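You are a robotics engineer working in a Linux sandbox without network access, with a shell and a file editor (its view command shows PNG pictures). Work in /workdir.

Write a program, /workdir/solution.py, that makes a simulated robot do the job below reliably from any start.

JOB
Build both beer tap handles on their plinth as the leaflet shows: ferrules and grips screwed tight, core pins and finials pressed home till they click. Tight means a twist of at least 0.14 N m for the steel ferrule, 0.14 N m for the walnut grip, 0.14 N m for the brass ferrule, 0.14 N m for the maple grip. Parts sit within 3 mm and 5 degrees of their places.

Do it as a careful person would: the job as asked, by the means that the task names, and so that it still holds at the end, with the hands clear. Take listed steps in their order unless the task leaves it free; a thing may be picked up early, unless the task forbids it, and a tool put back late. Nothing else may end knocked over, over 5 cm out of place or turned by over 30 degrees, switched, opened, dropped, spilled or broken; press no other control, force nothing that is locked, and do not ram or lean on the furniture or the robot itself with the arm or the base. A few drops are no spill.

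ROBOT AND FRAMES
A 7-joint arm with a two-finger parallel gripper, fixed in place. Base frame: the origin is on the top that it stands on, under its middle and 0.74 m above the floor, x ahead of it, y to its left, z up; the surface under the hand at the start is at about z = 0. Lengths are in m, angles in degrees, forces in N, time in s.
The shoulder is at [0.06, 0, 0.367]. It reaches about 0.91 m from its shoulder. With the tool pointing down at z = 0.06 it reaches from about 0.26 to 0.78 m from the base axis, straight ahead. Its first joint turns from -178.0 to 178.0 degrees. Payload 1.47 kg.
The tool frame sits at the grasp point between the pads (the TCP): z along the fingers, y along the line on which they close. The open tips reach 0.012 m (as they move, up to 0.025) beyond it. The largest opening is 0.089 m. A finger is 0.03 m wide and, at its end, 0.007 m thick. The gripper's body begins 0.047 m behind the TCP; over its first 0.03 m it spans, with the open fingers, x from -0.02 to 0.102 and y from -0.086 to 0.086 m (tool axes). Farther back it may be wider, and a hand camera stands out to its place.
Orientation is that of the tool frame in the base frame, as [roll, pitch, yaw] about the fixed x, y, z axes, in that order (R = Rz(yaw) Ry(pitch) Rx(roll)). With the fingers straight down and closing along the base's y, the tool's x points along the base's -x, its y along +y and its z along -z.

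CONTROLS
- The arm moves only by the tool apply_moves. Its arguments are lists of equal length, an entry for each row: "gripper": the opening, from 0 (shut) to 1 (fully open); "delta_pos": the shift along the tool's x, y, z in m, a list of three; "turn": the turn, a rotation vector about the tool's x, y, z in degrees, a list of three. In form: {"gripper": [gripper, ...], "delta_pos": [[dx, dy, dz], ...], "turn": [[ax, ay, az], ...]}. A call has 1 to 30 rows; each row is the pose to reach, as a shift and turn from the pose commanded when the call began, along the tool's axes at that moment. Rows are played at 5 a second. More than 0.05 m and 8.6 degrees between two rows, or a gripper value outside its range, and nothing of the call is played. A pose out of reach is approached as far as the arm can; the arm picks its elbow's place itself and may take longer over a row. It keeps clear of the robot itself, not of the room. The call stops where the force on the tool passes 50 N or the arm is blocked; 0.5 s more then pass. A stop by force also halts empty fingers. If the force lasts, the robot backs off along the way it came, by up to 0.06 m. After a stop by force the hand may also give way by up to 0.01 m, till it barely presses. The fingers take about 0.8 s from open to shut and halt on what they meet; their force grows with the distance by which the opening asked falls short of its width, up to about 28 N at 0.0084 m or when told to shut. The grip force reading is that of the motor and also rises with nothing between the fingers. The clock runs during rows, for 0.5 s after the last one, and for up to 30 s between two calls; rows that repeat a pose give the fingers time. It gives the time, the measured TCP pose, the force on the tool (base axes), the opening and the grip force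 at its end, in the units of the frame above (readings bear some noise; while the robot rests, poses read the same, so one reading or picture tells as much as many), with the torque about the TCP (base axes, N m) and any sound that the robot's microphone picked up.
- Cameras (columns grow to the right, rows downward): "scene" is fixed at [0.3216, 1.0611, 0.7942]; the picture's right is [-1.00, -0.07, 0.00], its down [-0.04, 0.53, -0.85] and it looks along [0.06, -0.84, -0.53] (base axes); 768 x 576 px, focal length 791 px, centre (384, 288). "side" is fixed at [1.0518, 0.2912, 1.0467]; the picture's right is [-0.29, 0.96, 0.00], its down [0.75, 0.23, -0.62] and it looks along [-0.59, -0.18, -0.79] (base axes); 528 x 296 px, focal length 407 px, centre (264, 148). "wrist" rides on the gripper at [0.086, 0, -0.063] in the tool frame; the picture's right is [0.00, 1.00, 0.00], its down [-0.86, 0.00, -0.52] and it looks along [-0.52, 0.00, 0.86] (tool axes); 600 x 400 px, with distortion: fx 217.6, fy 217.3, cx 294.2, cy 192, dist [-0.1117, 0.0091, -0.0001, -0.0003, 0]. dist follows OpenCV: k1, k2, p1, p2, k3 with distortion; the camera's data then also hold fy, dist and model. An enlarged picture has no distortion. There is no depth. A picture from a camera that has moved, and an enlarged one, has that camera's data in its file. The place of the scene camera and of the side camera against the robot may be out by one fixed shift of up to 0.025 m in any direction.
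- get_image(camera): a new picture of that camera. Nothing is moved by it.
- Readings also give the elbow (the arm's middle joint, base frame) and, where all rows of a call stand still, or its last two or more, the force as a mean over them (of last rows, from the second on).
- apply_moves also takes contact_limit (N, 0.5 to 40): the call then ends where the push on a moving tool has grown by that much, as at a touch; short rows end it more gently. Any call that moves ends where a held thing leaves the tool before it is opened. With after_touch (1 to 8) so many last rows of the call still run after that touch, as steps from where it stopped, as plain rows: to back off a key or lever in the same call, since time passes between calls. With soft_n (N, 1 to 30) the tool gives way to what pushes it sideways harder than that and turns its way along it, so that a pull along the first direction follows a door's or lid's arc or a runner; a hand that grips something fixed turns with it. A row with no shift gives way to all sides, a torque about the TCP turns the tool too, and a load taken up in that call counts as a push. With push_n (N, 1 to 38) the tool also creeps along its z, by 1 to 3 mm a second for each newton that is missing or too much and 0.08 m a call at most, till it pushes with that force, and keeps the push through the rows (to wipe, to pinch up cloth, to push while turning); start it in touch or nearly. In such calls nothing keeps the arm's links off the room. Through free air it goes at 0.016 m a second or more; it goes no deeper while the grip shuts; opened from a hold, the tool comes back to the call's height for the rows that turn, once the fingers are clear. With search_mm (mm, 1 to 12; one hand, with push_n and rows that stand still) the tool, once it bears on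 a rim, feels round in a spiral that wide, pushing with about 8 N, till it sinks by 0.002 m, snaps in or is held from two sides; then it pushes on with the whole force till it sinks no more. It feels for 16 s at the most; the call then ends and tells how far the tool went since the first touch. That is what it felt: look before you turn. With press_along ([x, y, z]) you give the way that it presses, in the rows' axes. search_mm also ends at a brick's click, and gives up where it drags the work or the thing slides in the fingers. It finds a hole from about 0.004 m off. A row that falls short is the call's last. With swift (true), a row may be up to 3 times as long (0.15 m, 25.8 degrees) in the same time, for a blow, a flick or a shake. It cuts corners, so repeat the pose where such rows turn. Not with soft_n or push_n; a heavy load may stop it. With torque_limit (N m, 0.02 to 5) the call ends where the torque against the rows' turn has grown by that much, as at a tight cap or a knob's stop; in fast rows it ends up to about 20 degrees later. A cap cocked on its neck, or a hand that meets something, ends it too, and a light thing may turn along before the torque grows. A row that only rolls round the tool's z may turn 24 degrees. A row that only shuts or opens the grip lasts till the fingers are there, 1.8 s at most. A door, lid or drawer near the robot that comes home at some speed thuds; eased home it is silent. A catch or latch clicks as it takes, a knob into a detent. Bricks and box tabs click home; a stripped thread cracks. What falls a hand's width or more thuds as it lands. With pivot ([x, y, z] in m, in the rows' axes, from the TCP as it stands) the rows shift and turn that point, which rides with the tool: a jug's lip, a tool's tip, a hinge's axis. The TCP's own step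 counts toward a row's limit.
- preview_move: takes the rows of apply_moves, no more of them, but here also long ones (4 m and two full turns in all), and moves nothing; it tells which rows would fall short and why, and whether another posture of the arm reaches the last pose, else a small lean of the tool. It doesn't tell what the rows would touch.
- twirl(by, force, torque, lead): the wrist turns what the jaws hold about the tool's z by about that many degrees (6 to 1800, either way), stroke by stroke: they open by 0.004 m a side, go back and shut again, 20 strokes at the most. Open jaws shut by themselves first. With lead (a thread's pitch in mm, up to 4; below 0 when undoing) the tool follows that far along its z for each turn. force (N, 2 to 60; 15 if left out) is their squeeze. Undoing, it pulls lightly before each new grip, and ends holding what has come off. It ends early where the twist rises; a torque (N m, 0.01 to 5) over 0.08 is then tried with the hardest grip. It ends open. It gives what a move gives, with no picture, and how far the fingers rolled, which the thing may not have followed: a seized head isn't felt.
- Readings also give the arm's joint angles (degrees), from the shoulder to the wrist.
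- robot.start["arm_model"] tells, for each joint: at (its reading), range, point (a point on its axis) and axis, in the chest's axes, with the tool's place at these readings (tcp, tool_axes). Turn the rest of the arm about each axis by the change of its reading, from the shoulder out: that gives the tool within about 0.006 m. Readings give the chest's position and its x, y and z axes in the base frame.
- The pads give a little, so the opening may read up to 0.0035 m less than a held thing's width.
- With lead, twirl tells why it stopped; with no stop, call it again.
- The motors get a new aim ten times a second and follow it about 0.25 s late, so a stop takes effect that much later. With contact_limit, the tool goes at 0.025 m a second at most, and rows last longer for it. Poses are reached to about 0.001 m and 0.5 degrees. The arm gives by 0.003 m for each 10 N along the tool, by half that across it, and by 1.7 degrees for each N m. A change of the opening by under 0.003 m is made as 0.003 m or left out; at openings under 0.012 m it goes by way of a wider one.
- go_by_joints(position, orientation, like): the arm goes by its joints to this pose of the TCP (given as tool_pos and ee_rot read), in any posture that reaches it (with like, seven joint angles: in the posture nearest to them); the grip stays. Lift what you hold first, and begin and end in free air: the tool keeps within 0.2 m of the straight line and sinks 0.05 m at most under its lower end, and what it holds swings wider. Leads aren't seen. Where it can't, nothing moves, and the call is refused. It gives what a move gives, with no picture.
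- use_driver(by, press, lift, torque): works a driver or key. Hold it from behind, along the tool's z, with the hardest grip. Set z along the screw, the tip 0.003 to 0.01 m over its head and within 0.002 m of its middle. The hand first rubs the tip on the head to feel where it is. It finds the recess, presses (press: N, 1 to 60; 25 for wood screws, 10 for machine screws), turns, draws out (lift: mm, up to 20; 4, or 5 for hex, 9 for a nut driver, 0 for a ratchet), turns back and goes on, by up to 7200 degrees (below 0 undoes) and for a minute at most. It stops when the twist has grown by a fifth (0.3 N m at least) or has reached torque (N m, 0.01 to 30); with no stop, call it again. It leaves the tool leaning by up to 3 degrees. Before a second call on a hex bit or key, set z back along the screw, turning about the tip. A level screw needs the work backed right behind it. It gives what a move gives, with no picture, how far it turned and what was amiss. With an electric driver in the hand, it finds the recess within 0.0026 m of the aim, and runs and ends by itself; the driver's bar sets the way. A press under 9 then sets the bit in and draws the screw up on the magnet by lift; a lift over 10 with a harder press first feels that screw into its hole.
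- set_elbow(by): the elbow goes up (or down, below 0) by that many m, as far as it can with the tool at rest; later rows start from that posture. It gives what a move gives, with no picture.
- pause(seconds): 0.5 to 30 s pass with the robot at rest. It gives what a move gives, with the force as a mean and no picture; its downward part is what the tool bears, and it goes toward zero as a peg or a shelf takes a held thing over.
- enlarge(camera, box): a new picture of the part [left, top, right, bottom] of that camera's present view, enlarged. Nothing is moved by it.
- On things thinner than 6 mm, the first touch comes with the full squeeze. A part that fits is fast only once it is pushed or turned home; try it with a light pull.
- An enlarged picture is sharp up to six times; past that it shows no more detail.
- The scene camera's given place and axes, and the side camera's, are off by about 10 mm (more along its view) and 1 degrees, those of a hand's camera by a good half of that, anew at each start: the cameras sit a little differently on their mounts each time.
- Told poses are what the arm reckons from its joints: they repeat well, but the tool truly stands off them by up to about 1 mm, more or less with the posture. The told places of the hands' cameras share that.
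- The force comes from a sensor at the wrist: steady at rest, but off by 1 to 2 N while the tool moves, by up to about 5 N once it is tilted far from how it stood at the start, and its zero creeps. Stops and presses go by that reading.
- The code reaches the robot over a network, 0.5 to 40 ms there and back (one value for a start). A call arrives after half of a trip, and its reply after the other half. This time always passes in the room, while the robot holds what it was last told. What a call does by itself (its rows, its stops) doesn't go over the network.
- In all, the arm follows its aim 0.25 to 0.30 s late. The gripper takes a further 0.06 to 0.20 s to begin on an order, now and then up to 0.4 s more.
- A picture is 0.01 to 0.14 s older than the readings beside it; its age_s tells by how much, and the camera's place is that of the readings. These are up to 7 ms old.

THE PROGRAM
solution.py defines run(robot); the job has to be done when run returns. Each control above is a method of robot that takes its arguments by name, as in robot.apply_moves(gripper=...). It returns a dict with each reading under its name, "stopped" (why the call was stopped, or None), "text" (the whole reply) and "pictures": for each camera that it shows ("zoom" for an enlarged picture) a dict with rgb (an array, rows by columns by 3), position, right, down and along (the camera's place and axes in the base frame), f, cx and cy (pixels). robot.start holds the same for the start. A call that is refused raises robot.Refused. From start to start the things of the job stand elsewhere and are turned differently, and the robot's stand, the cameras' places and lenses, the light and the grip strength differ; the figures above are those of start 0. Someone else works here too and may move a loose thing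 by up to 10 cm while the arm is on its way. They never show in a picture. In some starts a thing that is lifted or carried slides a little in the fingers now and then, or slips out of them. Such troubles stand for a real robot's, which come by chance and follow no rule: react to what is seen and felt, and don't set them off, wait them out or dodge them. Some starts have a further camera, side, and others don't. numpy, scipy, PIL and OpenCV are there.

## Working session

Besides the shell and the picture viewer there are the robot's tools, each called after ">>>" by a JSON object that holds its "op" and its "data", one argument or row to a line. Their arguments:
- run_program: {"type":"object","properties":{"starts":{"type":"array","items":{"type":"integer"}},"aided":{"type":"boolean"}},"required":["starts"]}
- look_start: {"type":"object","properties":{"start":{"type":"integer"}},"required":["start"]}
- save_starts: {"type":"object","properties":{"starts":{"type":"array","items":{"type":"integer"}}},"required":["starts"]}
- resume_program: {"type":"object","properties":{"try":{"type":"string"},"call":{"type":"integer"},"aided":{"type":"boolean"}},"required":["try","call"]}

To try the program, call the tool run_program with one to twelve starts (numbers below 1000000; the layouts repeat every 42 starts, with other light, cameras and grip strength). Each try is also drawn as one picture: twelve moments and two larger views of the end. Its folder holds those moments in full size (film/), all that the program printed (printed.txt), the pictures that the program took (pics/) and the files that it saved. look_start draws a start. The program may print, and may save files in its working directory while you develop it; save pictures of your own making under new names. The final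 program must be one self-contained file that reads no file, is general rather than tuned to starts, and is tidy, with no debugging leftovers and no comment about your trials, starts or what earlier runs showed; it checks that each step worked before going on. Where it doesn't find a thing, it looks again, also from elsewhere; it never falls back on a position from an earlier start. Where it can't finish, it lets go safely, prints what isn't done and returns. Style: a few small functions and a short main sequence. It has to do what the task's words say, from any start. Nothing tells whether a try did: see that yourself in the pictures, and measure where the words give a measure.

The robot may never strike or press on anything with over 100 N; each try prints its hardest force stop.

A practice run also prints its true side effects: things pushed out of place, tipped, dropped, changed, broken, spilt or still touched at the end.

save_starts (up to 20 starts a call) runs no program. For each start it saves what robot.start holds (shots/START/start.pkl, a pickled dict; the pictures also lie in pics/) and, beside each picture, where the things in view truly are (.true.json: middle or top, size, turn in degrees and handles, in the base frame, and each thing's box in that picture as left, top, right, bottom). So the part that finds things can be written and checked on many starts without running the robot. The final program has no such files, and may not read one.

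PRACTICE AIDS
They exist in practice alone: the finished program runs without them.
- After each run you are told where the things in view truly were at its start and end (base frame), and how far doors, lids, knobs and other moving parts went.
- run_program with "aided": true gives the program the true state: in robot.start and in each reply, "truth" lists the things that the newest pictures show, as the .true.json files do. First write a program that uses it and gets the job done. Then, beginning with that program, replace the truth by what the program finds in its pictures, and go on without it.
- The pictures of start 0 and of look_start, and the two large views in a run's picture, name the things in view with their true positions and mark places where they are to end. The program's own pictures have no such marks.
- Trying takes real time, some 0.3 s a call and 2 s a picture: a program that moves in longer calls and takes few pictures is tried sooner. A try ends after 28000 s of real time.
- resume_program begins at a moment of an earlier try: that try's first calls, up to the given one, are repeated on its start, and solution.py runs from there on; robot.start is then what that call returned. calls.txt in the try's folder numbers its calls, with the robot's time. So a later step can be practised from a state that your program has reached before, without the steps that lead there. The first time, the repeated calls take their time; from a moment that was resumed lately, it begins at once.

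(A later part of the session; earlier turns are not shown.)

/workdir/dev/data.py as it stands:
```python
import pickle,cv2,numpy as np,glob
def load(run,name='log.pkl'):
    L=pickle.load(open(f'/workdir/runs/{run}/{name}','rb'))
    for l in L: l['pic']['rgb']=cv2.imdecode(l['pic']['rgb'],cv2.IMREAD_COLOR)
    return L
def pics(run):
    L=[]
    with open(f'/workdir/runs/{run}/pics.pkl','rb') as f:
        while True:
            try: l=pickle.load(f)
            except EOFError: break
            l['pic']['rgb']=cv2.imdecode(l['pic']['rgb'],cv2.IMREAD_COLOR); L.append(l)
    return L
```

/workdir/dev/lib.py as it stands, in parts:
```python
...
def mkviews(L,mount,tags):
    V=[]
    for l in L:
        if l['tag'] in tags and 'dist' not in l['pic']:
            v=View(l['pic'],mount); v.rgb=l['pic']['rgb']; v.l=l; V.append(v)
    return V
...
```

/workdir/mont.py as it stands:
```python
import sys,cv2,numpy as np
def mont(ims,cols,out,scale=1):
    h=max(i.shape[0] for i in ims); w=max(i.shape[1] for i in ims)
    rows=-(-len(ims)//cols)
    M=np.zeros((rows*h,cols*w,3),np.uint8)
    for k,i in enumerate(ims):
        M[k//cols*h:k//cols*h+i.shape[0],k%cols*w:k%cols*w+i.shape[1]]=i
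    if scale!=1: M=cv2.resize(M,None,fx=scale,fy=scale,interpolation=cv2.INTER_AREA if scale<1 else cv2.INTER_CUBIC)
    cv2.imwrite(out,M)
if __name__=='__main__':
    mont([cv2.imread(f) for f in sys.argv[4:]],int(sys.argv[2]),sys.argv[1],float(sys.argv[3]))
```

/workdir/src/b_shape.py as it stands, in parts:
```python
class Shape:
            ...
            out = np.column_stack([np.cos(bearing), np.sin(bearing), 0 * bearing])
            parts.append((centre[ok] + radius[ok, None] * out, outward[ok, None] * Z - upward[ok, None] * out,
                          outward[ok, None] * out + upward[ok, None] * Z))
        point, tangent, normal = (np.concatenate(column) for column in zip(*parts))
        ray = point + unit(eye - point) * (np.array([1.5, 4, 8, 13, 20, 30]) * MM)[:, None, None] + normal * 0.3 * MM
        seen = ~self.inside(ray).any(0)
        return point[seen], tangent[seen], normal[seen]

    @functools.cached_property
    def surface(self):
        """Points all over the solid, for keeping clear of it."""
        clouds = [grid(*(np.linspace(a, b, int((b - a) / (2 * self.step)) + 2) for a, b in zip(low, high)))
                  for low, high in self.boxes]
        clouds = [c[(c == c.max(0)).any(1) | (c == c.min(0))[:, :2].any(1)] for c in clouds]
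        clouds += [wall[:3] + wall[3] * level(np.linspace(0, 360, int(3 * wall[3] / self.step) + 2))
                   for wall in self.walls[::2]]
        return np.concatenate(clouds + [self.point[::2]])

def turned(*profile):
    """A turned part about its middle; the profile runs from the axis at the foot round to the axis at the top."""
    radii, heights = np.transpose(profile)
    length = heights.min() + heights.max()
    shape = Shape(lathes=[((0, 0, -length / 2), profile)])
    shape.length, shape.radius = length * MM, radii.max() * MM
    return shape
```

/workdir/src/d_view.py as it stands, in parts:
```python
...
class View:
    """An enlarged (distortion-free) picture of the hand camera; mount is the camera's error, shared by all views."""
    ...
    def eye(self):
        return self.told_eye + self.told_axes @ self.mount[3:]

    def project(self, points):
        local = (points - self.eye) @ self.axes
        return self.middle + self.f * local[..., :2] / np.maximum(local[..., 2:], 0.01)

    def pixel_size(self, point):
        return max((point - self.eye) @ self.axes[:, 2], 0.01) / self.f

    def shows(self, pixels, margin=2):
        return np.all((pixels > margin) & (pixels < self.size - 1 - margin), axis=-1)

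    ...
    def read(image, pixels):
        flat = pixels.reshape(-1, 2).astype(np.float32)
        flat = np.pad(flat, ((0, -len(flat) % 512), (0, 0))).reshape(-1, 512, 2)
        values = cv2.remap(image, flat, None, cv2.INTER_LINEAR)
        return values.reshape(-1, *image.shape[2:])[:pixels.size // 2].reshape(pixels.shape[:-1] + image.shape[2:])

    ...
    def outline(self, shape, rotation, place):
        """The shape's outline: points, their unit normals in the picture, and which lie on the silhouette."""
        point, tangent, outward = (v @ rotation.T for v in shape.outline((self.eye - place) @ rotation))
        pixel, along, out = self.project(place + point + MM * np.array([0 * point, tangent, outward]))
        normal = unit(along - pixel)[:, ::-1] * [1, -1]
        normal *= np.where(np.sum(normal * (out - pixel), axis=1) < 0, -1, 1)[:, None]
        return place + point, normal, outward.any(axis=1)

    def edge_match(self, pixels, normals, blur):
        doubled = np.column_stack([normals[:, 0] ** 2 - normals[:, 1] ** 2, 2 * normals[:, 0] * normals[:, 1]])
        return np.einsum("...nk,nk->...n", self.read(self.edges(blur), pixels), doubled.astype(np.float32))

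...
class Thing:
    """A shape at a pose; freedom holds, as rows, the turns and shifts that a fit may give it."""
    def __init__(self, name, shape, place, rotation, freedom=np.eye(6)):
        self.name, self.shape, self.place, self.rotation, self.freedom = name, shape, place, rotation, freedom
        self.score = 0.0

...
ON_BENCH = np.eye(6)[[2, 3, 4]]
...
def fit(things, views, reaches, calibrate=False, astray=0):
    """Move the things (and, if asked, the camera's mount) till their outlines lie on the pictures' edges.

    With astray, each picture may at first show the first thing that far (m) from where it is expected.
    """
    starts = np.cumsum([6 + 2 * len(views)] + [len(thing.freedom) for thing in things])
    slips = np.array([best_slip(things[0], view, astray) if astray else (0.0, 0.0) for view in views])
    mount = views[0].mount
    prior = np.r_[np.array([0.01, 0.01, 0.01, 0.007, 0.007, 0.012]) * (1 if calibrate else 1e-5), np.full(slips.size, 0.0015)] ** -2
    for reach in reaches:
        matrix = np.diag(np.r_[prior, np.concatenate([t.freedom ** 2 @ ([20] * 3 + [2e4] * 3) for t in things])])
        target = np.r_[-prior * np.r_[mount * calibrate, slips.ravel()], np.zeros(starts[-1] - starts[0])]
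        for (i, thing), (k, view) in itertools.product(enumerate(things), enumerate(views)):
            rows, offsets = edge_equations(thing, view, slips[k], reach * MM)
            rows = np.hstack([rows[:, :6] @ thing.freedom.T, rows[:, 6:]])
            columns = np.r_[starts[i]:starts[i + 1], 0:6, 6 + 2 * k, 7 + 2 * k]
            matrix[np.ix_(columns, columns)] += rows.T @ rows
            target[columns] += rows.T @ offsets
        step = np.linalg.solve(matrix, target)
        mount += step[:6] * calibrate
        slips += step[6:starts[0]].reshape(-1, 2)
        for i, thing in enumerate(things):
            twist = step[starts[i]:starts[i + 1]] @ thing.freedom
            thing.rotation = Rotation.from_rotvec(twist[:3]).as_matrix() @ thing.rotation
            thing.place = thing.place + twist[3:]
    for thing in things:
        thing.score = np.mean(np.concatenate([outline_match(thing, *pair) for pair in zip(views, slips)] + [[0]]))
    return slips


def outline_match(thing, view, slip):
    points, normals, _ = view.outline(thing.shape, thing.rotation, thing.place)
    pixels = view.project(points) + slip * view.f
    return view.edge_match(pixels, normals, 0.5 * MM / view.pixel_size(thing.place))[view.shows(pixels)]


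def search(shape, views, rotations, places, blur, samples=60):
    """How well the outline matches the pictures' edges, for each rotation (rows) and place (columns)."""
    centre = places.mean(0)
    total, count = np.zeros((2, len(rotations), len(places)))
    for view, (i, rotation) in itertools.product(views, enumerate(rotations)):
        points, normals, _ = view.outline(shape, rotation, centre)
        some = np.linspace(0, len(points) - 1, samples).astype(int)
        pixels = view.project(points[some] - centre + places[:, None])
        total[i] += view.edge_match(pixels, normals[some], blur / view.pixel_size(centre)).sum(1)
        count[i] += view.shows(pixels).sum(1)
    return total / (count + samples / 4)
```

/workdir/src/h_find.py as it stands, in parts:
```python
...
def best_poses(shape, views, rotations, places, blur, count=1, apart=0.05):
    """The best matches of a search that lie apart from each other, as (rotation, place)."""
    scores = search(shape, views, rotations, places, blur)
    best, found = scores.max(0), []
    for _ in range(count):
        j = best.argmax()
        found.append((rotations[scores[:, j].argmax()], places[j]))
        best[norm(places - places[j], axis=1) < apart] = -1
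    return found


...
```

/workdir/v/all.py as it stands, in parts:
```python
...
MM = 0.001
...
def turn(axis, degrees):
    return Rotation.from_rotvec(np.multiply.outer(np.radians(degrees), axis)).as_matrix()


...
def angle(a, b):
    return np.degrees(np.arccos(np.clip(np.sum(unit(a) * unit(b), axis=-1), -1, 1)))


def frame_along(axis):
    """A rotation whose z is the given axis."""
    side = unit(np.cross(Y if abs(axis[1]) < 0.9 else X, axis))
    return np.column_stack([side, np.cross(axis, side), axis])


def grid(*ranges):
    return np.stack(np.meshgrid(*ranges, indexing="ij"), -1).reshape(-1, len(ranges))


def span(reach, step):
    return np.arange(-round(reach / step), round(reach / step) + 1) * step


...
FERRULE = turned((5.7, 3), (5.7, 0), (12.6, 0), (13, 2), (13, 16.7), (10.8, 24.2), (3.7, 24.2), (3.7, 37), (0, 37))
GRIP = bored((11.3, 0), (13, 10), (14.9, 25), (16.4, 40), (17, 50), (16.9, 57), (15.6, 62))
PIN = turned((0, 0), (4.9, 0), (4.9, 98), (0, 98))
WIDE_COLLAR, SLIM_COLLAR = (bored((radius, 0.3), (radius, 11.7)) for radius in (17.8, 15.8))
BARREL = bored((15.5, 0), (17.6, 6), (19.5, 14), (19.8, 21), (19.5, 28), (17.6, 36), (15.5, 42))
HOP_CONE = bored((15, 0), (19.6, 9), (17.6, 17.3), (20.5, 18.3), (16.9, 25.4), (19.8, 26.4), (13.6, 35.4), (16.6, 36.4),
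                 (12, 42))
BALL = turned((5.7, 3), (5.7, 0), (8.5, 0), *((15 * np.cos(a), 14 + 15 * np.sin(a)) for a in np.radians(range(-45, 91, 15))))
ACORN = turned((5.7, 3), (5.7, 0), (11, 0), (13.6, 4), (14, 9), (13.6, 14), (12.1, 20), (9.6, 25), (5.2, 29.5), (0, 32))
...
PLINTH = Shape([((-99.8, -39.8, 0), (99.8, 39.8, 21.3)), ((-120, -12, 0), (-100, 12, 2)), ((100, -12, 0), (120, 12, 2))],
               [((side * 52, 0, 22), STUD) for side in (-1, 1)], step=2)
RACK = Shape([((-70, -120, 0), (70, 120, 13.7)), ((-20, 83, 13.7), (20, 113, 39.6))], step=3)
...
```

>>> {"op": "run_program", "data": {
  "starts": [0,1,6,7,13,21,28,29],
  "aided": true
}}

```text
start 0: the program ran to its end; ended at 193 s after 169 calls; force stops 0; side effects: none; picture: runs/016_start0/film.png
truly, at the start (base frame, m): red collar middle [0.396, 0.242, 0.006], turned 134.0 degrees; white collar middle [0.504, 0.098, 0.019], turned -33.0 degrees; wooden barrel middle [0.348, -0.181, 0.021], turned -93.0 degrees; black collar middle [0.205, -0.311, 0.02], turned -133.0 degrees; blue collar middle [0.252, -0.19, 0.02], turned -158.0 degrees; wooden hop cone middle [0.279, -0.059, 0.021], turned -153.0 degrees; steel ferrule middle [0.392, 0.052, 0.013], turned -90.0 degrees; walnut grip middle [0.257, 0.018, 0.016], turned 155.0 degrees; steel core pin middle [0.568, -0.017, 0.063], turned 40.0 degrees; steel finial middle [0.659, 0.071, 0.015], turned 7.0 degrees; brass ferrule middle [0.293, -0.244, 0.027], turned -12.0 degrees; maple grip middle [0.175, -0.243, 0.029], turned -133.0 degrees; brass core pin middle [0.245, -0.273, 0.063], turned 43.0 degrees; brass finial middle [0.098, -0.298, 0.016], turned -176.0 degrees; barrel handle rack middle [0.504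, 0.057, 0.02], turned -140.0 degrees
truly, at the end (base frame, m): red collar middle [0.396, 0.242, 0.006], turned 134.0 degrees; white collar middle [0.504, 0.098, 0.019], turned -33.0 degrees; wooden barrel middle [0.348, -0.181, 0.021], turned -93.0 degrees; black collar middle [0.205, -0.311, 0.02], turned -133.0 degrees; blue collar middle [0.252, -0.19, 0.02], turned -158.0 degrees; wooden hop cone middle [0.279, -0.059, 0.021], turned -153.0 degrees; steel ferrule middle [0.392, 0.052, 0.013], turned -90.0 degrees; walnut grip middle [0.257, 0.018, 0.016], turned 155.0 degrees; steel core pin middle [0.568, -0.017, 0.063], turned 40.0 degrees; steel finial middle [0.659, 0.071, 0.015], turned 7.0 degrees; brass ferrule middle [0.293, -0.244, 0.027], turned -12.0 degrees; maple grip middle [0.175, -0.243, 0.029], turned -133.0 degrees; brass core pin middle [0.245, -0.273, 0.063], turned 43.0 degrees; brass finial middle [0.098, -0.298, 0.016], turned -176.0 degrees

start 1: the program ran to its end; ended at 177 s after 162 calls; force stops 0; side effects: none; picture: runs/016_start1/film.png
truly, at the start (base frame, m): red collar middle [0.365, 0.279, 0.006], turned -2.0 degrees; white collar middle [0.187, 0.167, 0.006], turned -123.0 degrees; wooden barrel middle [0.411, 0.105, 0.021], turned -81.0 degrees; black collar middle [0.322, -0.204, 0.015], turned -33.0 degrees; blue collar middle [0.388, -0.224, 0.006], turned 39.0 degrees; wooden hop cone middle [0.306, 0.069, 0.021], turned -122.0 degrees; steel ferrule middle [0.478, 0.241, 0.016], turned 134.0 degrees; walnut grip middle [0.491, 0.023, 0.015], turned 43.0 degrees; steel core pin middle [0.605, 0.039, 0.063], turned 45.0 degrees; steel finial middle [0.583, 0.22, 0.015], turned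 -119.0 degrees; brass ferrule middle [0.166, -0.312, 0.013], turned 80.0 degrees; maple grip middle [0.259, -0.09, 0.015], turned 156.0 degrees; brass core pin middle [0.286, -0.279, 0.063], turned 45.0 degrees; brass finial middle [0.315, -0.043, 0.016], turned -149.0 degrees; barrel handle rack middle [0.535, 0.108, 0.02], turned -135.0 degrees
truly, at the end (base frame, m): red collar middle [0.365, 0.279, 0.006], turned -2.0 degrees; white collar middle [0.187, 0.167, 0.006], turned -123.0 degrees; wooden barrel middle [0.411, 0.105, 0.021], turned -81.0 degrees; black collar middle [0.322, -0.204, 0.015], turned -33.0 degrees; blue collar middle [0.388, -0.224, 0.006], turned 39.0 degrees; wooden hop cone middle [0.306, 0.069, 0.021], turned -122.0 degrees; steel ferrule middle [0.478, 0.241, 0.016], turned 134.0 degrees; walnut grip middle [0.491, 0.023, 0.015], turned 43.0 degrees; steel core pin middle [0.605, 0.039, 0.063], turned 45.0 degrees; steel finial middle [0.583, 0.22, 0.015], turned -119.0 degrees; brass ferrule middle [0.166, -0.312, 0.013], turned 80.0 degrees; maple grip middle [0.259, -0.09, 0.015], turned 156.0 degrees; brass core pin middle [0.286, -0.279, 0.063], turned 45.0 degrees; brass finial middle [0.315, -0.043, 0.016], turned -149.0 degrees

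start 6: the program ran to its end; ended at 179 s after 167 calls; force stops 0; side effects: none; picture: runs/016_start6/film.png
truly, at the start (base frame, m): red collar middle [0.385, -0.022, 0.006], turned -61.0 degrees; white collar middle [0.261, 0.03, 0.006], turned -47.0 degrees; wooden barrel middle [0.511, 0.161, 0.021], turned 113.0 degrees; black collar middle [0.092, -0.305, 0.019], turned 112.0 degrees; blue collar middle [0.337, -0.11, 0.006], turned -41.0 degrees; wooden hop cone middle [0.253, -0.226, 0.021], turned 7.0 degrees; steel ferrule middle [0.233, 0.114, 0.013], turned -33.0 degrees; walnut grip middle [0.542, 0.022, 0.016], turned -51.0 degrees; steel core pin middle [0.482, 0.055, 0.063], turned 46.0 degrees; steel finial middle [0.498, -0.025, 0.015], turned 131.0 degrees; brass ferrule middle [0.191, -0.016, 0.013], turned -41.0 degrees; maple grip middle [0.395, -0.126, 0.016], turned -8.0 degrees; brass core pin middle [0.157, -0.321, 0.063], turned 40.0 degrees; brass finial middle [0.123, -0.359, 0.03], turned 9.0 degrees; barrel handle rack middle [0.411, 0.122, 0.02], turned -134.0 degrees
truly, at the end (base frame, m): red collar middle [0.385, -0.022, 0.006], turned -61.0 degrees; white collar middle [0.261, 0.03, 0.006], turned -47.0 degrees; wooden barrel middle [0.511, 0.161, 0.021], turned 113.0 degrees; black collar middle [0.092, -0.305, 0.019], turned 112.0 degrees; blue collar middle [0.337, -0.11, 0.006], turned -41.0 degrees; wooden hop cone middle [0.253, -0.226, 0.021], turned 7.0 degrees; steel ferrule middle [0.233, 0.114, 0.013], turned -33.0 degrees; walnut grip middle [0.542, 0.022, 0.016], turned -51.0 degrees; steel core pin middle [0.482, 0.055, 0.063], turned 46.0 degrees; steel finial middle [0.498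, -0.025, 0.015], turned 131.0 degrees; brass ferrule middle [0.191, -0.016, 0.013], turned -41.0 degrees; maple grip middle [0.395, -0.126, 0.016], turned -8.0 degrees; brass core pin middle [0.157, -0.321, 0.063], turned 40.0 degrees; brass finial middle [0.123, -0.359, 0.03], turned 9.0 degrees; tap handle leaflet middle [0.459, -0.294, 0.133], turned -136.0 degrees; hop handle rack middle [0.094, -0.246, 0.02], turned -140.0 degrees

start 7: the program ran to its end; ended at 178 s after 175 calls; force stops 0; side effects: none; picture: runs/016_start7/film.png
truly, at the start (base frame, m): red collar middle [0.481, 0.414, 0.006], turned -153.0 degrees; white collar middle [0.124, 0.487, 0.02], turned -10.0 degrees; wooden barrel middle [0.227, 0.282, 0.021], turned -69.0 degrees; black collar middle [0.218, -0.172, 0.006], turned -79.0 degrees; blue collar middle [0.207, 0.086, 0.006], turned -75.0 degrees; wooden hop cone middle [0.188, 0.161, 0.021], turned -118.0 degrees; steel ferrule middle [0.14, 0.283, 0.013], turned 48.0 degrees; walnut grip middle [0.206, 0.375, 0.03], turned 161.0 degrees; steel core pin middle [0.318, 0.4, 0.063], turned 71.0 degrees; steel finial middle [0.26, 0.558, 0.015], turned -46.0 degrees; brass ferrule middle [0.36, -0.148, 0.013], turned -107.0 degrees; maple grip middle [0.362, 0.08, 0.015], turned 11.0 degrees; brass core pin middle [0.4, -0.045, 0.063], turned 90.0 degrees; brass finial middle [0.29, 0.066, 0.019], turned -106.0 degrees; tap handle leaflet middle [0.565, 0.129, 0.133], turned -85.0 degrees; barrel handle rack middle [0.225, 0.432, 0.02], turned -109.0 degrees
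truly, at the end (base frame, m): red collar middle [0.481, 0.414, 0.006], turned -153.0 degrees; white collar middle [0.124, 0.487, 0.02], turned -10.0 degrees; wooden barrel middle [0.227, 0.282, 0.021], turned -69.0 degrees; black collar middle [0.218, -0.172, 0.006], turned -79.0 degrees; blue collar middle [0.207, 0.086, 0.006], turned -75.0 degrees; wooden hop cone middle [0.188, 0.161, 0.021], turned -118.0 degrees; steel ferrule middle [0.14, 0.283, 0.013], turned 48.0 degrees; walnut grip middle [0.206, 0.375, 0.03], turned 161.0 degrees; steel core pin middle [0.318, 0.4, 0.063], turned 71.0 degrees; steel finial middle [0.26, 0.558, 0.015], turned -46.0 degrees; brass ferrule middle [0.36, -0.148, 0.013], turned -107.0 degrees; maple grip middle [0.362, 0.08, 0.015], turned 11.0 degrees; brass core pin middle [0.4, -0.045, 0.063], turned 90.0 degrees; brass finial middle [0.29, 0.066, 0.019], turned -106.0 degrees; barrel handle rack middle [0.225, 0.432, 0.02], turned -109.0 degrees

start 13: the program ran to its end; ended at 176 s after 163 calls; force stops 0; side effects: none; picture: runs/016_start13/film.png
truly, at the start (base frame, m): red collar middle [0.637, 0.054, 0.016], turned 103.0 degrees; white collar middle [0.211, 0.014, 0.006], turned -99.0 degrees; wooden barrel middle [0.535, 0.097, 0.035], turned 167.0 degrees; black collar middle [0.295, -0.439, 0.006], turned 35.0 degrees; blue collar middle [0.111, -0.318, 0.014], turned -157.0 degrees; wooden hop cone middle [0.249, -0.29, 0.035], turned 105.0 degrees; steel ferrule middle [0.388, 0.173, 0.013], turned 58.0 degrees; walnut grip middle [0.565, -0.058, 0.023], turned -81.0 degrees; steel core pin middle [0.575, 0.009, 0.063], turned 45.0 degrees; steel finial middle [0.318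, -0.01, 0.015], turned 178.0 degrees; brass ferrule middle [0.325, 0.062, 0.013], turned 172.0 degrees; maple grip middle [0.371, -0.154, 0.016], turned 121.0 degrees; brass core pin middle [0.204, -0.317, 0.063], turned 31.0 degrees; brass finial middle [0.399, -0.207, 0.016], turned -23.0 degrees; tap handle leaflet middle [0.562, -0.259, 0.133], turned -136.0 degrees; hop handle rack middle [0.154, -0.233, 0.02], turned -149.0 degrees
truly, at the end (base frame, m): red collar middle [0.637, 0.054, 0.016], turned 103.0 degrees; white collar middle [0.211, 0.014, 0.006], turned -99.0 degrees; wooden barrel middle [0.535, 0.097, 0.035], turned 167.0 degrees; black collar middle [0.295, -0.439, 0.006], turned 35.0 degrees; blue collar middle [0.111, -0.318, 0.014], turned -157.0 degrees; wooden hop cone middle [0.249, -0.29, 0.035], turned 105.0 degrees; steel ferrule middle [0.388, 0.173, 0.013], turned 58.0 degrees; walnut grip middle [0.565, -0.058, 0.023], turned -81.0 degrees; steel core pin middle [0.575, 0.009, 0.063], turned 45.0 degrees; steel finial middle [0.318, -0.01, 0.015], turned 178.0 degrees; brass ferrule middle [0.325, 0.062, 0.013], turned 172.0 degrees; maple grip middle [0.371, -0.154, 0.016], turned 121.0 degrees; brass core pin middle [0.204, -0.317, 0.063], turned 31.0 degrees; brass finial middle [0.399, -0.207, 0.016], turned -23.0 degrees; barrel handle rack middle [0.506, 0.078, 0.02], turned -135.0 degrees; tap handle leaflet middle [0.562, -0.259, 0.133], turned -136.0 degrees

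start 21: the program ran to its end; ended at 172 s after 162 calls; force stops 0; side effects: none; picture: runs/016_start21/film.png
truly, at the start (base frame, m): red collar middle [0.309, 0.053, 0.006], turned 169.0 degrees; white collar middle [0.127, -0.392, 0.006], turned 98.0 degrees; wooden barrel middle [0.161, -0.099, 0.02], turned -91.0 degrees; black collar middle [0.222, -0.416, 0.006], turned 159.0 degrees; blue collar middle [0.423, -0.497, 0.015], turned -100.0 degrees; wooden hop cone middle [0.239, -0.289, 0.021], turned 173.0 degrees; steel ferrule middle [0.404, 0.014, 0.013], turned -178.0 degrees; walnut grip middle [0.374, -0.246, 0.016], turned -141.0 degrees; steel core pin middle [0.415, -0.103, 0.063], turned 88.0 degrees; steel finial middle [0.311, -0.111, 0.029], turned -105.0 degrees; brass ferrule middle [0.386, -0.422, 0.013], turned -48.0 degrees; maple grip middle [0.432, -0.339, 0.016], turned 44.0 degrees; brass core pin middle [0.398, -0.567, 0.063], turned 92.0 degrees; brass finial middle [0.446, -0.623, 0.016], turned -103.0 degrees; barrel handle rack middle [0.317, -0.1, 0.02], turned -92.0 degrees; tap handle leaflet middle [0.576, -0.32, 0.133], turned -90.0 degrees
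truly, at the end (base frame, m): red collar middle [0.309, 0.053, 0.006], turned 169.0 degrees; white collar middle [0.127, -0.392, 0.006], turned 98.0 degrees; wooden barrel middle [0.161, -0.099, 0.02], turned -91.0 degrees; black collar middle [0.222, -0.416, 0.006], turned 159.0 degrees; blue collar middle [0.423, -0.497, 0.015], turned -100.0 degrees; wooden hop cone middle [0.239, -0.289, 0.021], turned 173.0 degrees; steel ferrule middle [0.404, 0.014, 0.013], turned -178.0 degrees; walnut grip middle [0.374, -0.246, 0.016], turned -141.0 degrees; steel core pin middle [0.415, -0.103, 0.063], turned 88.0 degrees; steel finial middle [0.311, -0.111, 0.029], turned -105.0 degrees; brass ferrule middle [0.386, -0.422, 0.013], turned -48.0 degrees; maple grip middle [0.432, -0.339, 0.016], turned 44.0 degrees; brass core pin middle [0.398, -0.567, 0.063], turned 92.0 degrees; brass finial middle [0.446, -0.623, 0.016], turned -103.0 degrees; barrel handle rack middle [0.317, -0.1, 0.02], turned -92.0 degrees

start 28: the program ran to its end; ended at 180 s after 165 calls; force stops 0; side effects: none; picture: runs/016_start28/film.png
truly, at the start (base frame, m): red collar middle [0.284, 0.115, 0.006], turned 39.0 degrees; white collar middle [0.513, -0.162, 0.006], turned -158.0 degrees; wooden barrel middle [0.124, -0.17, 0.021], turned 115.0 degrees; black collar middle [0.046, -0.331, 0.017], turned 176.0 degrees; blue collar middle [0.287, -0.266, 0.006], turned -162.0 degrees; wooden hop cone middle [-0.133, -0.353, 0.021], turned 177.0 degrees; steel ferrule middle [0.24, -0.327, 0.013], turned -132.0 degrees; walnut grip middle [0.47, 0.017, 0.016], turned 167.0 degrees; steel core pin middle [0.428, -0.138, 0.063], turned 45.0 degrees;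 steel finial middle [0.194, -0.072, 0.015], turned -169.0 degrees; brass ferrule middle [0.097, -0.537, 0.013], turned 73.0 degrees; maple grip middle [0.266, -0.375, 0.015], turned -15.0 degrees; brass core pin middle [0.004, -0.412, 0.063], turned 28.0 degrees; brass finial middle [-0.116, -0.266, 0.028], turned 28.0 degrees; tap handle leaflet middle [0.393, -0.421, 0.133], turned -135.0 degrees; hop handle rack middle [-0.043, -0.326, 0.02], turned -152.0 degrees
truly, at the end (base frame, m): red collar middle [0.284, 0.115, 0.006], turned 39.0 degrees; white collar middle [0.513, -0.162, 0.006], turned -158.0 degrees; wooden barrel middle [0.124, -0.17, 0.021], turned 115.0 degrees; black collar middle [0.046, -0.331, 0.017], turned 176.0 degrees; blue collar middle [0.287, -0.266, 0.006], turned -162.0 degrees; wooden hop cone middle [-0.133, -0.353, 0.021], turned 177.0 degrees; steel ferrule middle [0.24, -0.327, 0.013], turned -132.0 degrees; walnut grip middle [0.47, 0.017, 0.016], turned 167.0 degrees; steel core pin middle [0.428, -0.138, 0.063], turned 45.0 degrees; steel finial middle [0.194, -0.072, 0.015], turned -169.0 degrees; brass ferrule middle [0.097, -0.537, 0.013], turned 73.0 degrees; maple grip middle [0.266, -0.375, 0.015], turned -15.0 degrees; brass core pin middle [0.004, -0.412, 0.063], turned 28.0 degrees; brass finial middle [-0.116, -0.266, 0.028], turned 28.0 degrees

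start 29: the program ran to its end; ended at 181 s after 165 calls; force stops 0; side effects: none; picture: runs/016_start29/film.png
truly, at the start (base frame, m): red collar middle [0.456, 0.124, 0.006], turned 32.0 degrees; white collar middle [0.459, -0.116, 0.006], turned 17.0 degrees; wooden barrel middle [0.55, 0.016, 0.02], turned 26.0 degrees; black collar middle [0.256, -0.251, 0.02], turned -135.0 degrees; blue collar middle [0.312, 0.026, 0.006], turned 109.0 degrees; wooden hop cone middle [0.298, -0.05, 0.021], turned -106.0 degrees; steel ferrule middle [0.589, 0.158, 0.027], turned 177.0 degrees; walnut grip middle [0.633, 0.239, 0.026], turned 107.0 degrees; steel core pin middle [0.639, 0.121, 0.063], turned 46.0 degrees; steel finial middle [0.348, 0.184, 0.015], turned -84.0 degrees; brass ferrule middle [0.306, -0.304, 0.016], turned -77.0 degrees; maple grip middle [0.39, -0.217, 0.016], turned -13.0 degrees; brass core pin middle [0.295, -0.264, 0.063], turned 58.0 degrees; brass finial middle [0.219, -0.291, 0.03], turned -132.0 degrees; hop handle rack middle [0.212, -0.213, 0.02], turned -122.0 degrees; tap handle leaflet middle [0.642, -0.158, 0.133], turned -132.0 degrees
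truly, at the end (base frame, m): red collar middle [0.456, 0.124, 0.006], turned 32.0 degrees; white collar middle [0.459, -0.116, 0.006], turned 17.0 degrees; wooden barrel middle [0.55, 0.016, 0.02], turned 26.0 degrees; black collar middle [0.256, -0.251, 0.02], turned -135.0 degrees; blue collar middle [0.312, 0.026, 0.006], turned 109.0 degrees; wooden hop cone middle [0.298, -0.05, 0.021], turned -106.0 degrees; steel ferrule middle [0.589, 0.158, 0.027], turned 177.0 degrees; walnut grip middle [0.633, 0.239, 0.026], turned 107.0 degrees; steel core pin middle [0.639, 0.121, 0.063], turned 46.0 degrees; steel finial middle [0.348, 0.184, 0.015], turned -84.0 degrees; brass ferrule middle [0.306, -0.304, 0.016], turned -77.0 degrees; maple grip middle [0.39, -0.217, 0.016], turned -13.0 degrees; brass core pin middle [0.295, -0.264, 0.063], turned 58.0 degrees; brass finial middle [0.219, -0.291, 0.03], turned -132.0 degrees
```

```bash
cd /workdir; grep "MOUNT\|TROUBLE\|stopped in" runs/016*/log.txt | cut -c1-200; grep -c "out of reach\|fall short" runs/016*/log.txt | tr '\n' ' '
```

```text
runs/016_start0/log.txt:MOUNT [ 0.0023  0.0023 -0.0043 -0.0042  0.0006 -0.0083]
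runs/016_start1/log.txt:MOUNT [-0.0002 -0.003   0.009  -0.002   0.0012 -0.0126]
runs/016_start13/log.txt:MOUNT [ 0.0039 -0.0038  0.002  -0.0021 -0.0001  0.0036]
runs/016_start21/log.txt:MOUNT [ 0.0015 -0.0022 -0.0052 -0.0044 -0.002  -0.0012]
runs/016_start28/log.txt:MOUNT [ 0.0017  0.0016  0.0047 -0.0036 -0.0094  0.0051]
runs/016_start29/log.txt:MOUNT [ 0.0065  0.0044 -0.0002 -0.0029 -0.001  -0.0072]
runs/016_start6/log.txt:MOUNT [-0.0064  0.0105 -0.009  -0.0067 -0.0015 -0.0028]
runs/016_start7/log.txt:MOUNT [-0.     -0.0064  0.0017  0.0015  0.0047 -0.0028]
runs/016_start0/log.txt:2 runs/016_start1/log.txt:0 runs/016_start13/log.txt:0 runs/016_start21/log.txt:0 runs/016_start28/log.txt:1 runs/016_start29/log.txt:1 runs/016_start6/log.txt:1 runs/016_start7/log.txt:6 
```

```bash
cd /workdir && cat >> dev/lib.py <<'E'
RUNS=['013_start5','015_start15','015_start27']+[f'016_start{i}' for i in (0,1,6,7,13,21,28,29)]
def state(run): return pickle.load(open(f'/workdir/runs/{run}/state.pkl','rb'))
SH={'steel ferrule':FERRULE,'brass ferrule':FERRULE,'walnut grip':GRIP,'maple grip':GRIP,'steel core pin':PIN,'brass core pin':PIN,'red collar':WIDE_COLLAR,'black collar':WIDE_COLLAR,'white collar':SLIM_COLLAR,'blue collar':SLIM_COLLAR,'wooden barrel':BARREL,'wooden hop cone':HOP_CONE,'steel finial':BALL,'brass finial':ACORN}
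E
cat > dev/g6.py <<'E'
from lib import *
ims=[]
for n in SH:
  if 'pin' in n: continue
  for run in RUNS:
    S=state(run); L=globals().setdefault('C',{}).setdefault(run,None) or pics(run); C[run]=L
    l=[l for l in L if l['tag']==n]
    if not l: ims.append(np.zeros((130,130,3),np.uint8)); continue
    v=View(l[0]['pic'],S['mount']); c=np.array(S['truth'][n]['centre']); p=v.project(c); h=.038/v.pixel_size(c); k=65/h
    ims.append(cv2.warpAffine(cv2.GaussianBlur(l[0]['pic']['rgb'][...,::-1],(0,0),.7),np.array([[k,0,65-p[0]*k],[0,k,65-p[1]*k]]),(130,130)))
mont(ims,len(RUNS),'v/a.png')
E
python3 dev/g6.py
```

```text
(no output)
```

View /workdir/v/a.png

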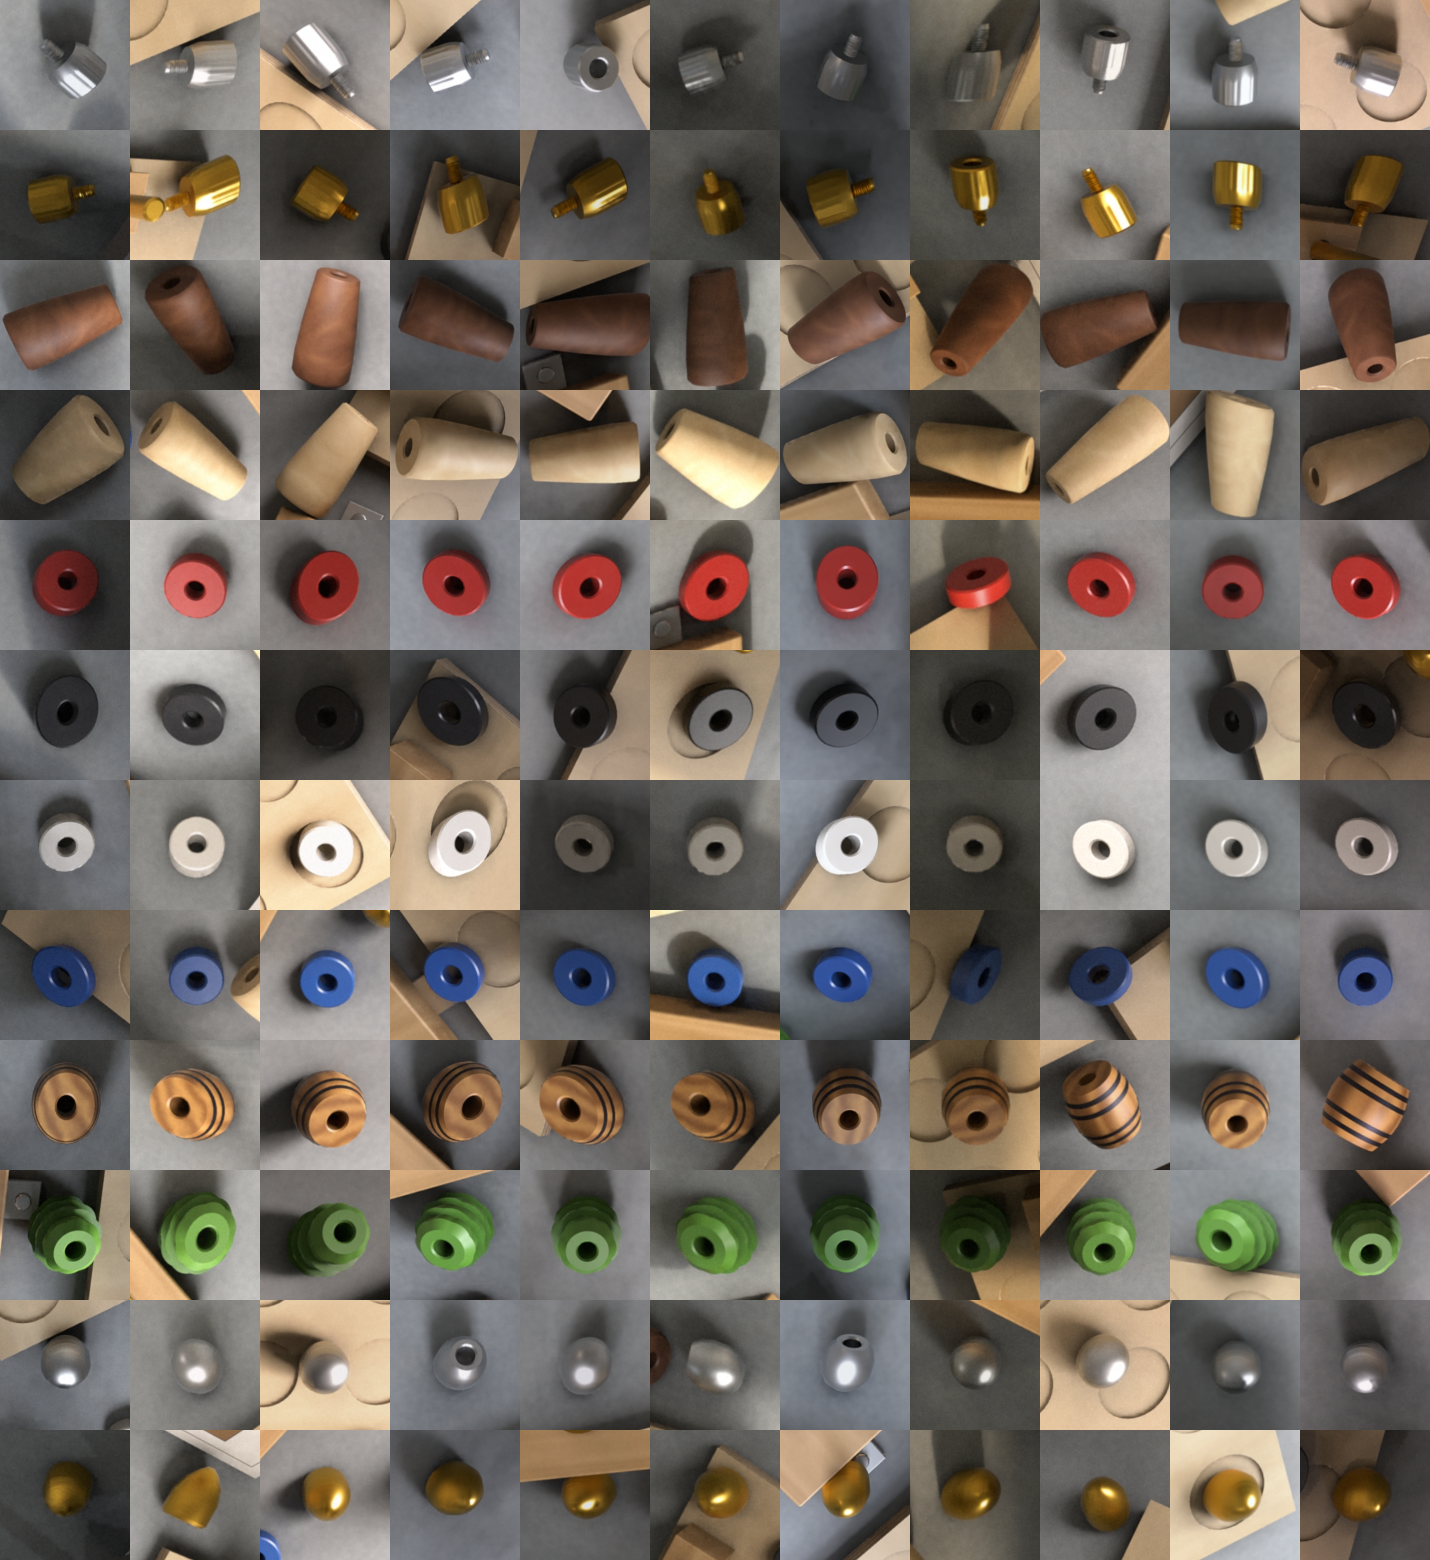

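```bash
cd /workdir && python3 - <<'E'
p='src/d_view.py'; s=open(p).read()
s=s.replace('''    for thing in things:
        thing.score = np.mean(np.concatenate([outline_match(thing, *pair) for pair in zip(views, slips)] + [[0]]))
''','''    for thing in things:
        match = np.concatenate([outline_match(thing, *pair) for pair in zip(views, slips)] + [[0]])
        thing.score, thing.evidence = match.mean(), np.sum(match - 0.3) / len(views)
''').replace("self.score = 0.0","self.score = self.evidence = 0.0")
s=s[:s.index("def search(")]+'''def search(shape, views, rotations, places, blur, samples=60):
    """How well the outline matches the pictures' edges, for each rotation (rows) and place to rest on (columns)."""
    middle = places.mean(0)
    total, count = np.zeros((2, len(rotations), len(places)))
    for view, (i, rotation) in itertools.product(views, enumerate(rotations)):
        points, normals, _ = view.outline(shape, rotation, middle + shape.rest(rotation) * Z)
        some = np.linspace(0, len(points) - 1, samples).astype(int)
        pixels = view.project(points[some] - middle + places[:, None])
        total[i] += view.edge_match(pixels, normals[some], blur / view.pixel_size(middle)).sum(1)
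        count[i] += view.shows(pixels).sum(1)
    return total / (count + samples / 4)
'''
open(p,'w').write(s)
p='src/b_shape.py'; s=open(p).read()
s=s.replace('''    @functools.cached_property
''','''    def rest(self, rotation):
        """How high the origin is over the top that the shape rests on."""
        return -np.min(self.point @ rotation[2])

    @functools.cached_property
''')
open(p,'w').write(s)
p='src/h_find.py'; s=open(p).read()
s=s.replace('''        found.append((rotations[scores[:, j].argmax()], places[j]))
''','''        rotation = rotations[scores[:, j].argmax()]
        found.append((rotation, places[j] + shape.rest(rotation) * Z))
''')
open(p,'w').write(s)
E
cat > src/i_parts.py <<'E'


# ---------------------------------------------------------------- finding the parts

TUMBLING = np.eye(6)
STANDING = np.eye(6)[3:]


def axes_round(tilts, step):
    """Rotations whose z has one of these tilts, about step degrees apart."""
    return np.array([frame_along(turn(Z, bearing) @ turn(Y, tilt) @ Z) for tilt in tilts
                     for bearing in np.linspace(0, 360, max(1, round(360 / step * np.sin(np.radians(tilt)))), False)])


def pose_from(name, shape, views, point, reach, count=4):
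    """The likeliest pose of a part that rests within reach of the point, in any attitude."""
    rotations = axes_round((0, 22, 45, 68, 90, 112, 135, 158, 180)[:5 if shape.two_faced else 9], 20)
    places = point * [1, 1, 0] + grid(span(reach, 0.003), span(reach, 0.003), [0, 0.007, 0.014])
    scores = search(shape, views, rotations, places, 2 * MM, 50)
    best, things = scores.max(1), []
    for i in range(count):
        i = best.argmax() if i else 0
        best[angle(rotations[:, :, 2], rotations[i, :, 2]) < 35] = -1
        place = places[scores[i].argmax()] + shape.rest(rotations[i]) * Z
        things.append(Thing(name, shape, place, rotations[i], TUMBLING if i else STANDING))
        fit(things[-1:], views, [3, 3, 2, 2, 1.5, 1.5, 1, 1])
    return things
E
python3 - <<'E'
p='/workdir/src/b_shape.py'; s=open(p).read()
s=s.replace("    shape.length, shape.radius = length * MM, radii.max() * MM\n","    shape.length, shape.radius = length * MM, radii.max() * MM\n    shape.two_faced = np.array_equal(radii, radii[::-1])\n")
open(p,'w').write(s)
E
cat > dev/g7.py <<'E'
from lib import *
from multiprocessing import Pool
def one(run):
    S=state(run); L=pics(run); out=[]; ref={}
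    for n,sh in SH.items():
        if 'pin' in n: continue
        V=mkviews(L,S['mount'],[n])
        if not V: continue
        t=S['truth'][n]; c=np.array(t['centre']); t0=time.time()
        th=pose_from(n,sh,V,c+[.003,-.002,0],.009)
        b=max(th,key=lambda t:t.evidence); tl=lambda b:angle(b.axis,Z)
        tt=t['tilt'] if not sh.two_faced else min(t['tilt'],180-t['tilt']); bt=tl(b) if not sh.two_faced else min(tl(b),180-tl(b))
        out.append((run,n,(b.place-c)*1000,bt,tt,b.score,[(round(tl(x)),round(float(x.score),2),round(float(x.evidence))) for x in th],time.time()-t0))
        ref[n]=min(th,key=lambda x:abs(tl(x)-t['tilt'])/20+norm(x.place-c)*200-x.score*3); ref[n]=(ref[n].place,ref[n].rotation)
    pickle.dump(ref,open(f'/workdir/runs/{run}/ref.pkl','wb'))
    return out
if __name__=='__main__':
    cv2.setNumThreads(1)
    R=sum(Pool(2).map(one,RUNS),[]); pickle.dump(R,open('v/g7.pkl','wb'))
    for r in R:
        if abs(r[3]-r[4])>8 or norm(r[2])>4 or r[5]<.4: print(r[0][4:],r[1],r[2].round(1),round(r[3]),r[4],round(r[5],2),r[6])
    for n in SH:
        e=np.array([r[2] for r in R if r[1]==n and abs(r[3]-r[4])<15])
        if len(e): print(n,np.median(e,0).round(1),e.std(0).round(1),np.round(np.median([r[5] for r in R if r[1]==n]),2))
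    for run in RUNS:
        e=np.array([r[2] for r in R if r[0]==run and abs(r[3]-r[4])<15]); print(run,np.median(e,0).round(1),e.std(0).round(1))
    print(np.mean([r[7] for r in R]))
E
export OMP_NUM_THREADS=1 OPENBLAS_NUM_THREADS=1; time python3 dev/g7.py
```

```text
start5 wooden hop cone [-1.2  0.2 -3.1] 176 7 0.43 [(0, 0.43, 42), (176, 0.43, 46), (140, 0.32, 7), (136, 0.3, 0)]
start5 steel finial [ 2.   0.4 -0.5] 50 0 0.67 [(0, 0.65, 29), (43, 0.66, 32), (69, 0.61, 29), (50, 0.67, 38)]
start15 steel finial [ 0.1 -0.6 -1.1] 39 0 0.5 [(0, 0.51, 17), (39, 0.5, 21), (40, 0.51, 18), (59, 0.49, 18)]
start27 steel finial [-0.8 -2.4 -1.2] 73 0 0.59 [(0, 0.56, 22), (38, 0.58, 26), (73, 0.59, 32), (37, 0.59, 25)]
start0 maple grip [-0.2 -2.8  0.4] 75 84 0.44 [(0, 0.14, -33), (75, 0.44, 27), (111, 0.35, 8), (108, 0.3, 0)]
start0 steel finial [ 0.8 -2.3  1.6] 31 180 0.74 [(0, 0.73, 33), (42, 0.69, 33), (35, 0.73, 37), (31, 0.74, 41)]
start6 steel ferrule [-0.6  0.6  0.7] 88 90 0.38 [(0, 0.13, -26), (88, 0.38, 12), (159, 0.12, -26), (67, 0.14, -21)]
start6 maple grip [-0.2  3.6  2.5] 68 85 0.42 [(0, 0.12, -38), (68, 0.42, 21), (115, 0.36, 10), (88, 0.18, -22)]
start6 steel finial [ 0.1  1.3 -0. ] 50 113 0.45 [(0, 0.42, 10), (50, 0.45, 13), (34, 0.39, 8), (42, 0.41, 9)]
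start7 steel finial [1.7 1.6 0.3] 49 141 0.6 [(0, 0.6, 25), (35, 0.53, 20), (49, 0.6, 26), (33, 0.54, 23)]
start7 brass finial [ 6.1 -2.5 -0.9] 61 16 0.43 [(0, 0.44, 11), (52, 0.26, -3), (61, 0.43, 12), (39, 0.36, 6)]
start13 brass ferrule [ 0.7 -0.1  0. ] 92 90 0.34 [(0, 0.16, -22), (92, 0.34, 7), (111, 0.23, -10), (116, 0.31, 2)]
start13 steel finial [ 0.6  0.4 -1.3] 71 0 0.39 [(0, 0.39, 7), (71, 0.39, 9), (47, 0.38, 7), (69, 0.39, 8)]
start21 steel finial [ 1.7  1.2 -1.9] 29 0 0.56 [(0, 0.56, 21), (38, 0.56, 22), (29, 0.56, 22), (57, 0.52, 21)]
start21 brass finial [ 0.6  2.6 -3.9] 0 0 0.76 [(0, 0.76, 34), (48, 0.53, 21), (44, 0.47, 15), (45, 0.45, 14)]
start28 steel finial [-1.3  0.8  0.1] 55 0 0.54 [(0, 0.51, 19), (73, 0.51, 20), (42, 0.5, 20), (55, 0.54, 22)]
start29 steel ferrule [-0.   0.6 -0.5] 86 90 0.3 [(0, 0.17, -20), (161, 0.27, -4), (86, 0.3, 0), (157, 0.25, -7)]
start29 wooden barrel [-2.5  1.1  0.7] 86 86 0.36 [(0, 0.22, -17), (86, 0.36, 10), (94, 0.35, 9), (71, 0.25, -8)]
start29 steel finial [-2.2 -1.1 -1.3] 67 0 0.53 [(0, 0.54, 20), (38, 0.53, 19), (67, 0.53, 21), (69, 0.53, 21)]
steel ferrule [-0.   0.4 -0.4] [0.9 1.  0.7] 0.5
brass ferrule [ 0.2  0.3 -0.4] [0.7 1.9 0.5] 0.58
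walnut grip [ 0.7 -0.1 -0.4] [1.1 1.1 1. ] 0.72
maple grip [ 0.3 -0.1  0.3] [0.9 1.3 0.4] 0.72
red collar [ 0.2  0.  -0.2] [1.2 0.9 0.7] 0.82
black collar [-0.   0.1  0.1] [0.9 1.6 0.5] 0.74
white collar [0.5 0.3 0.2] [1.2 0.9 0.7] 0.81
blue collar [ 0.1  0.2 -0.1] [1.  1.3 0.4] 0.82
wooden barrel [0.3 0.  0. ] [1.1 1.2 0.4] 0.79
wooden hop cone [0.3 0.  0.3] [0.9 1.3 0.5] 0.67
steel finial [ 0.3  0.4 -0.9] [0. 0. 0.] 0.56
brass finial [-0.5 -0.2 -0.9] [0.8 1.4 1. ] 0.76
013_start5 [ 0.9  0.2 -0.4] [0.3 0.4 0.8]
015_start15 [ 0.6 -0.1  0.1] [0.4 0.4 0.6]
015_start27 [-0.8 -2.3 -0.1] [0.2 0.7 0.6]
016_start0 [ 0.7 -2.1 -0.5] [0.7 0.6 0.5]
016_start1 [0.1 0.4 0.3] [0.5 0.4 0.5]
016_start6 [-1.1  0.3 -0.2] [0.4 0.4 0.5]
016_start7 [ 0.9  0.7 -0.1] [0.4 0.4 0.5]
016_start13 [ 0.7 -0.1 -0.2] [0.4 0.6 1.1]
016_start21 [1.3 1.9 0.1] [0.4 0.7 1.3]
016_start28 [-1.1  1.2 -0. ] [0.7 0.4 0.5]
016_start29 [-1.  -0.3 -0.3] [0.6 0.7 0.5]
0.3079992424358021
real	0m30.204s
user	0m53.266s
sys	0m1.279s
```

```bash
cd /workdir && cat > dev/g8.py <<'E'
from lib import *
from multiprocessing import Pool
def bias(L,S,ref,mount):
    e=[]
    for n in ('red collar','blue collar','white collar','walnut grip','wooden barrel','black collar'):
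        V=mkviews(L,mount,[n])
        if not V: continue
        t=Thing(n,SH[n],*ref[n]); fit([t],V,[3,3,2,2,1.5,1,1]); e.append(t.place-S['truth'][n]['centre'])
    return (np.median(e,0)*1000).round(1)
def one(run):
    S=state(run); L=pics(run); ref=pickle.load(open(f'runs/{run}/ref.pkl','rb')); o=[run]
    m=S['mount'].copy(); o.append(bias(L,S,ref,m))
    for names in (['plinth'],['plinth','steel rack','brass rack']):
        m=S['mount'].copy()
        V=mkviews(L[2:],m,['plinth','calib','survey'])
        th=[Thing(n,PLINTH if n=='plinth' else RACK,*S['things'][n],ON_BENCH) for n in names]
        sl=fit(th,V,[3,3,2,2,2,1.5,1.5,1.5],calibrate=True)
        o+=[bias(L,S,ref,m),((th[0].place-S['things']['plinth'][0])*1000).round(1)[:2],round(sl.std()*1000,2)]
    return o
if __name__=='__main__':
    cv2.setNumThreads(1)
    for o in Pool(2).map(one,RUNS): print(*o)
E
export OMP_NUM_THREADS=1 OPENBLAS_NUM_THREADS=1; time python3 dev/g8.py
```

```text
013_start5 [ 1.1  0.2 -0.4] [ 1.2  0.2 -0.5] [-0.1  0.1] 0.63 [ 1.1  0.2 -0.8] [-0.1  0. ] 0.74
015_start15 [ 0.5 -0.3 -0.1] [ 0.6 -0.2 -0.4] [0.1 0.1] 0.61 [ 0.6 -0.3 -0.6] [0.2 0. ] 0.59
015_start27 [-0.9 -2.   0. ] [-0.8 -2.1 -0.3] [0.1 0. ] 0.57 [-0.8 -2.2 -0.5] [0.1 0.1] 0.5
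016_start0 [ 0.9 -1.7 -0.4] [ 0.9 -1.5 -0.5] [ 0.1 -0. ] 0.97 [ 0.9 -1.6 -0.8] [ 0.2 -0.1] 0.94
016_start1 [0.1 0.4 0.4] [0.4 0.4 0.1] [0.3 0. ] 0.75 [ 0.4  0.4 -0.3] [0.4 0. ] 0.7
016_start6 [-1.2  0.2 -0.2] [-0.9  0.  -0.4] [0.1 0.1] 0.55 [-1.1  0.1 -0.7] [0. 0.] 0.73
016_start7 [ 0.9  0.9 -0.1] [ 0.8  0.7 -0.4] [0.1 0.1] 0.6 [ 0.8  0.7 -0.7] [0.2 0.1] 0.6
016_start13 [0.6 0.  0. ] [0.6 0.1 0.1] [-0.1  0.1] 0.7 [ 0.5  0.1 -0.3] [-0.2 -0.1] 0.95
016_start21 [ 1.4  1.7 -0.1] [ 1.3  2.  -0.4] [ 0.4 -0.3] 1.18 [ 1.3  2.  -0.7] [ 0.4 -0.3] 1.19
016_start28 [-1.7  0.9 -0.3] [-1.3  0.9 -0.7] [ 0.1 -0.2] 0.51 [-1.5  0.9 -1.1] [ 0.1 -0.3] 0.7
016_start29 [-1.2 -0.4 -0.3] [-1.1 -0.4 -0.5] [0.1 0. ] 0.56 [-1.3 -0.5 -0.9] [ 0.  -0.1] 0.57
real	0m40.717s
user	1m10.751s
sys	0m4.639s
```

```bash
cd /workdir && cat > dev/g9.py <<'E'
from lib import *
ims=[]
for run in ('016_start0','016_start6','016_start7','016_start21'):
    S=state(run); L=pics(run); n='steel finial'; c=np.array(S['truth'][n]['centre'])
    for v in mkviews(L,S['mount'],[n]):
        p=v.project(c); h=.024/v.pixel_size(c); k=150/h
        ims.append(cv2.warpAffine(v.rgb[...,::-1],np.array([[k,0,150-p[0]*k],[0,k,150-p[1]*k]]),(300,300),flags=cv2.INTER_CUBIC))
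mont(ims,4,'v/a.png')
E
python3 dev/g9.py
```

```text
(no output)
```

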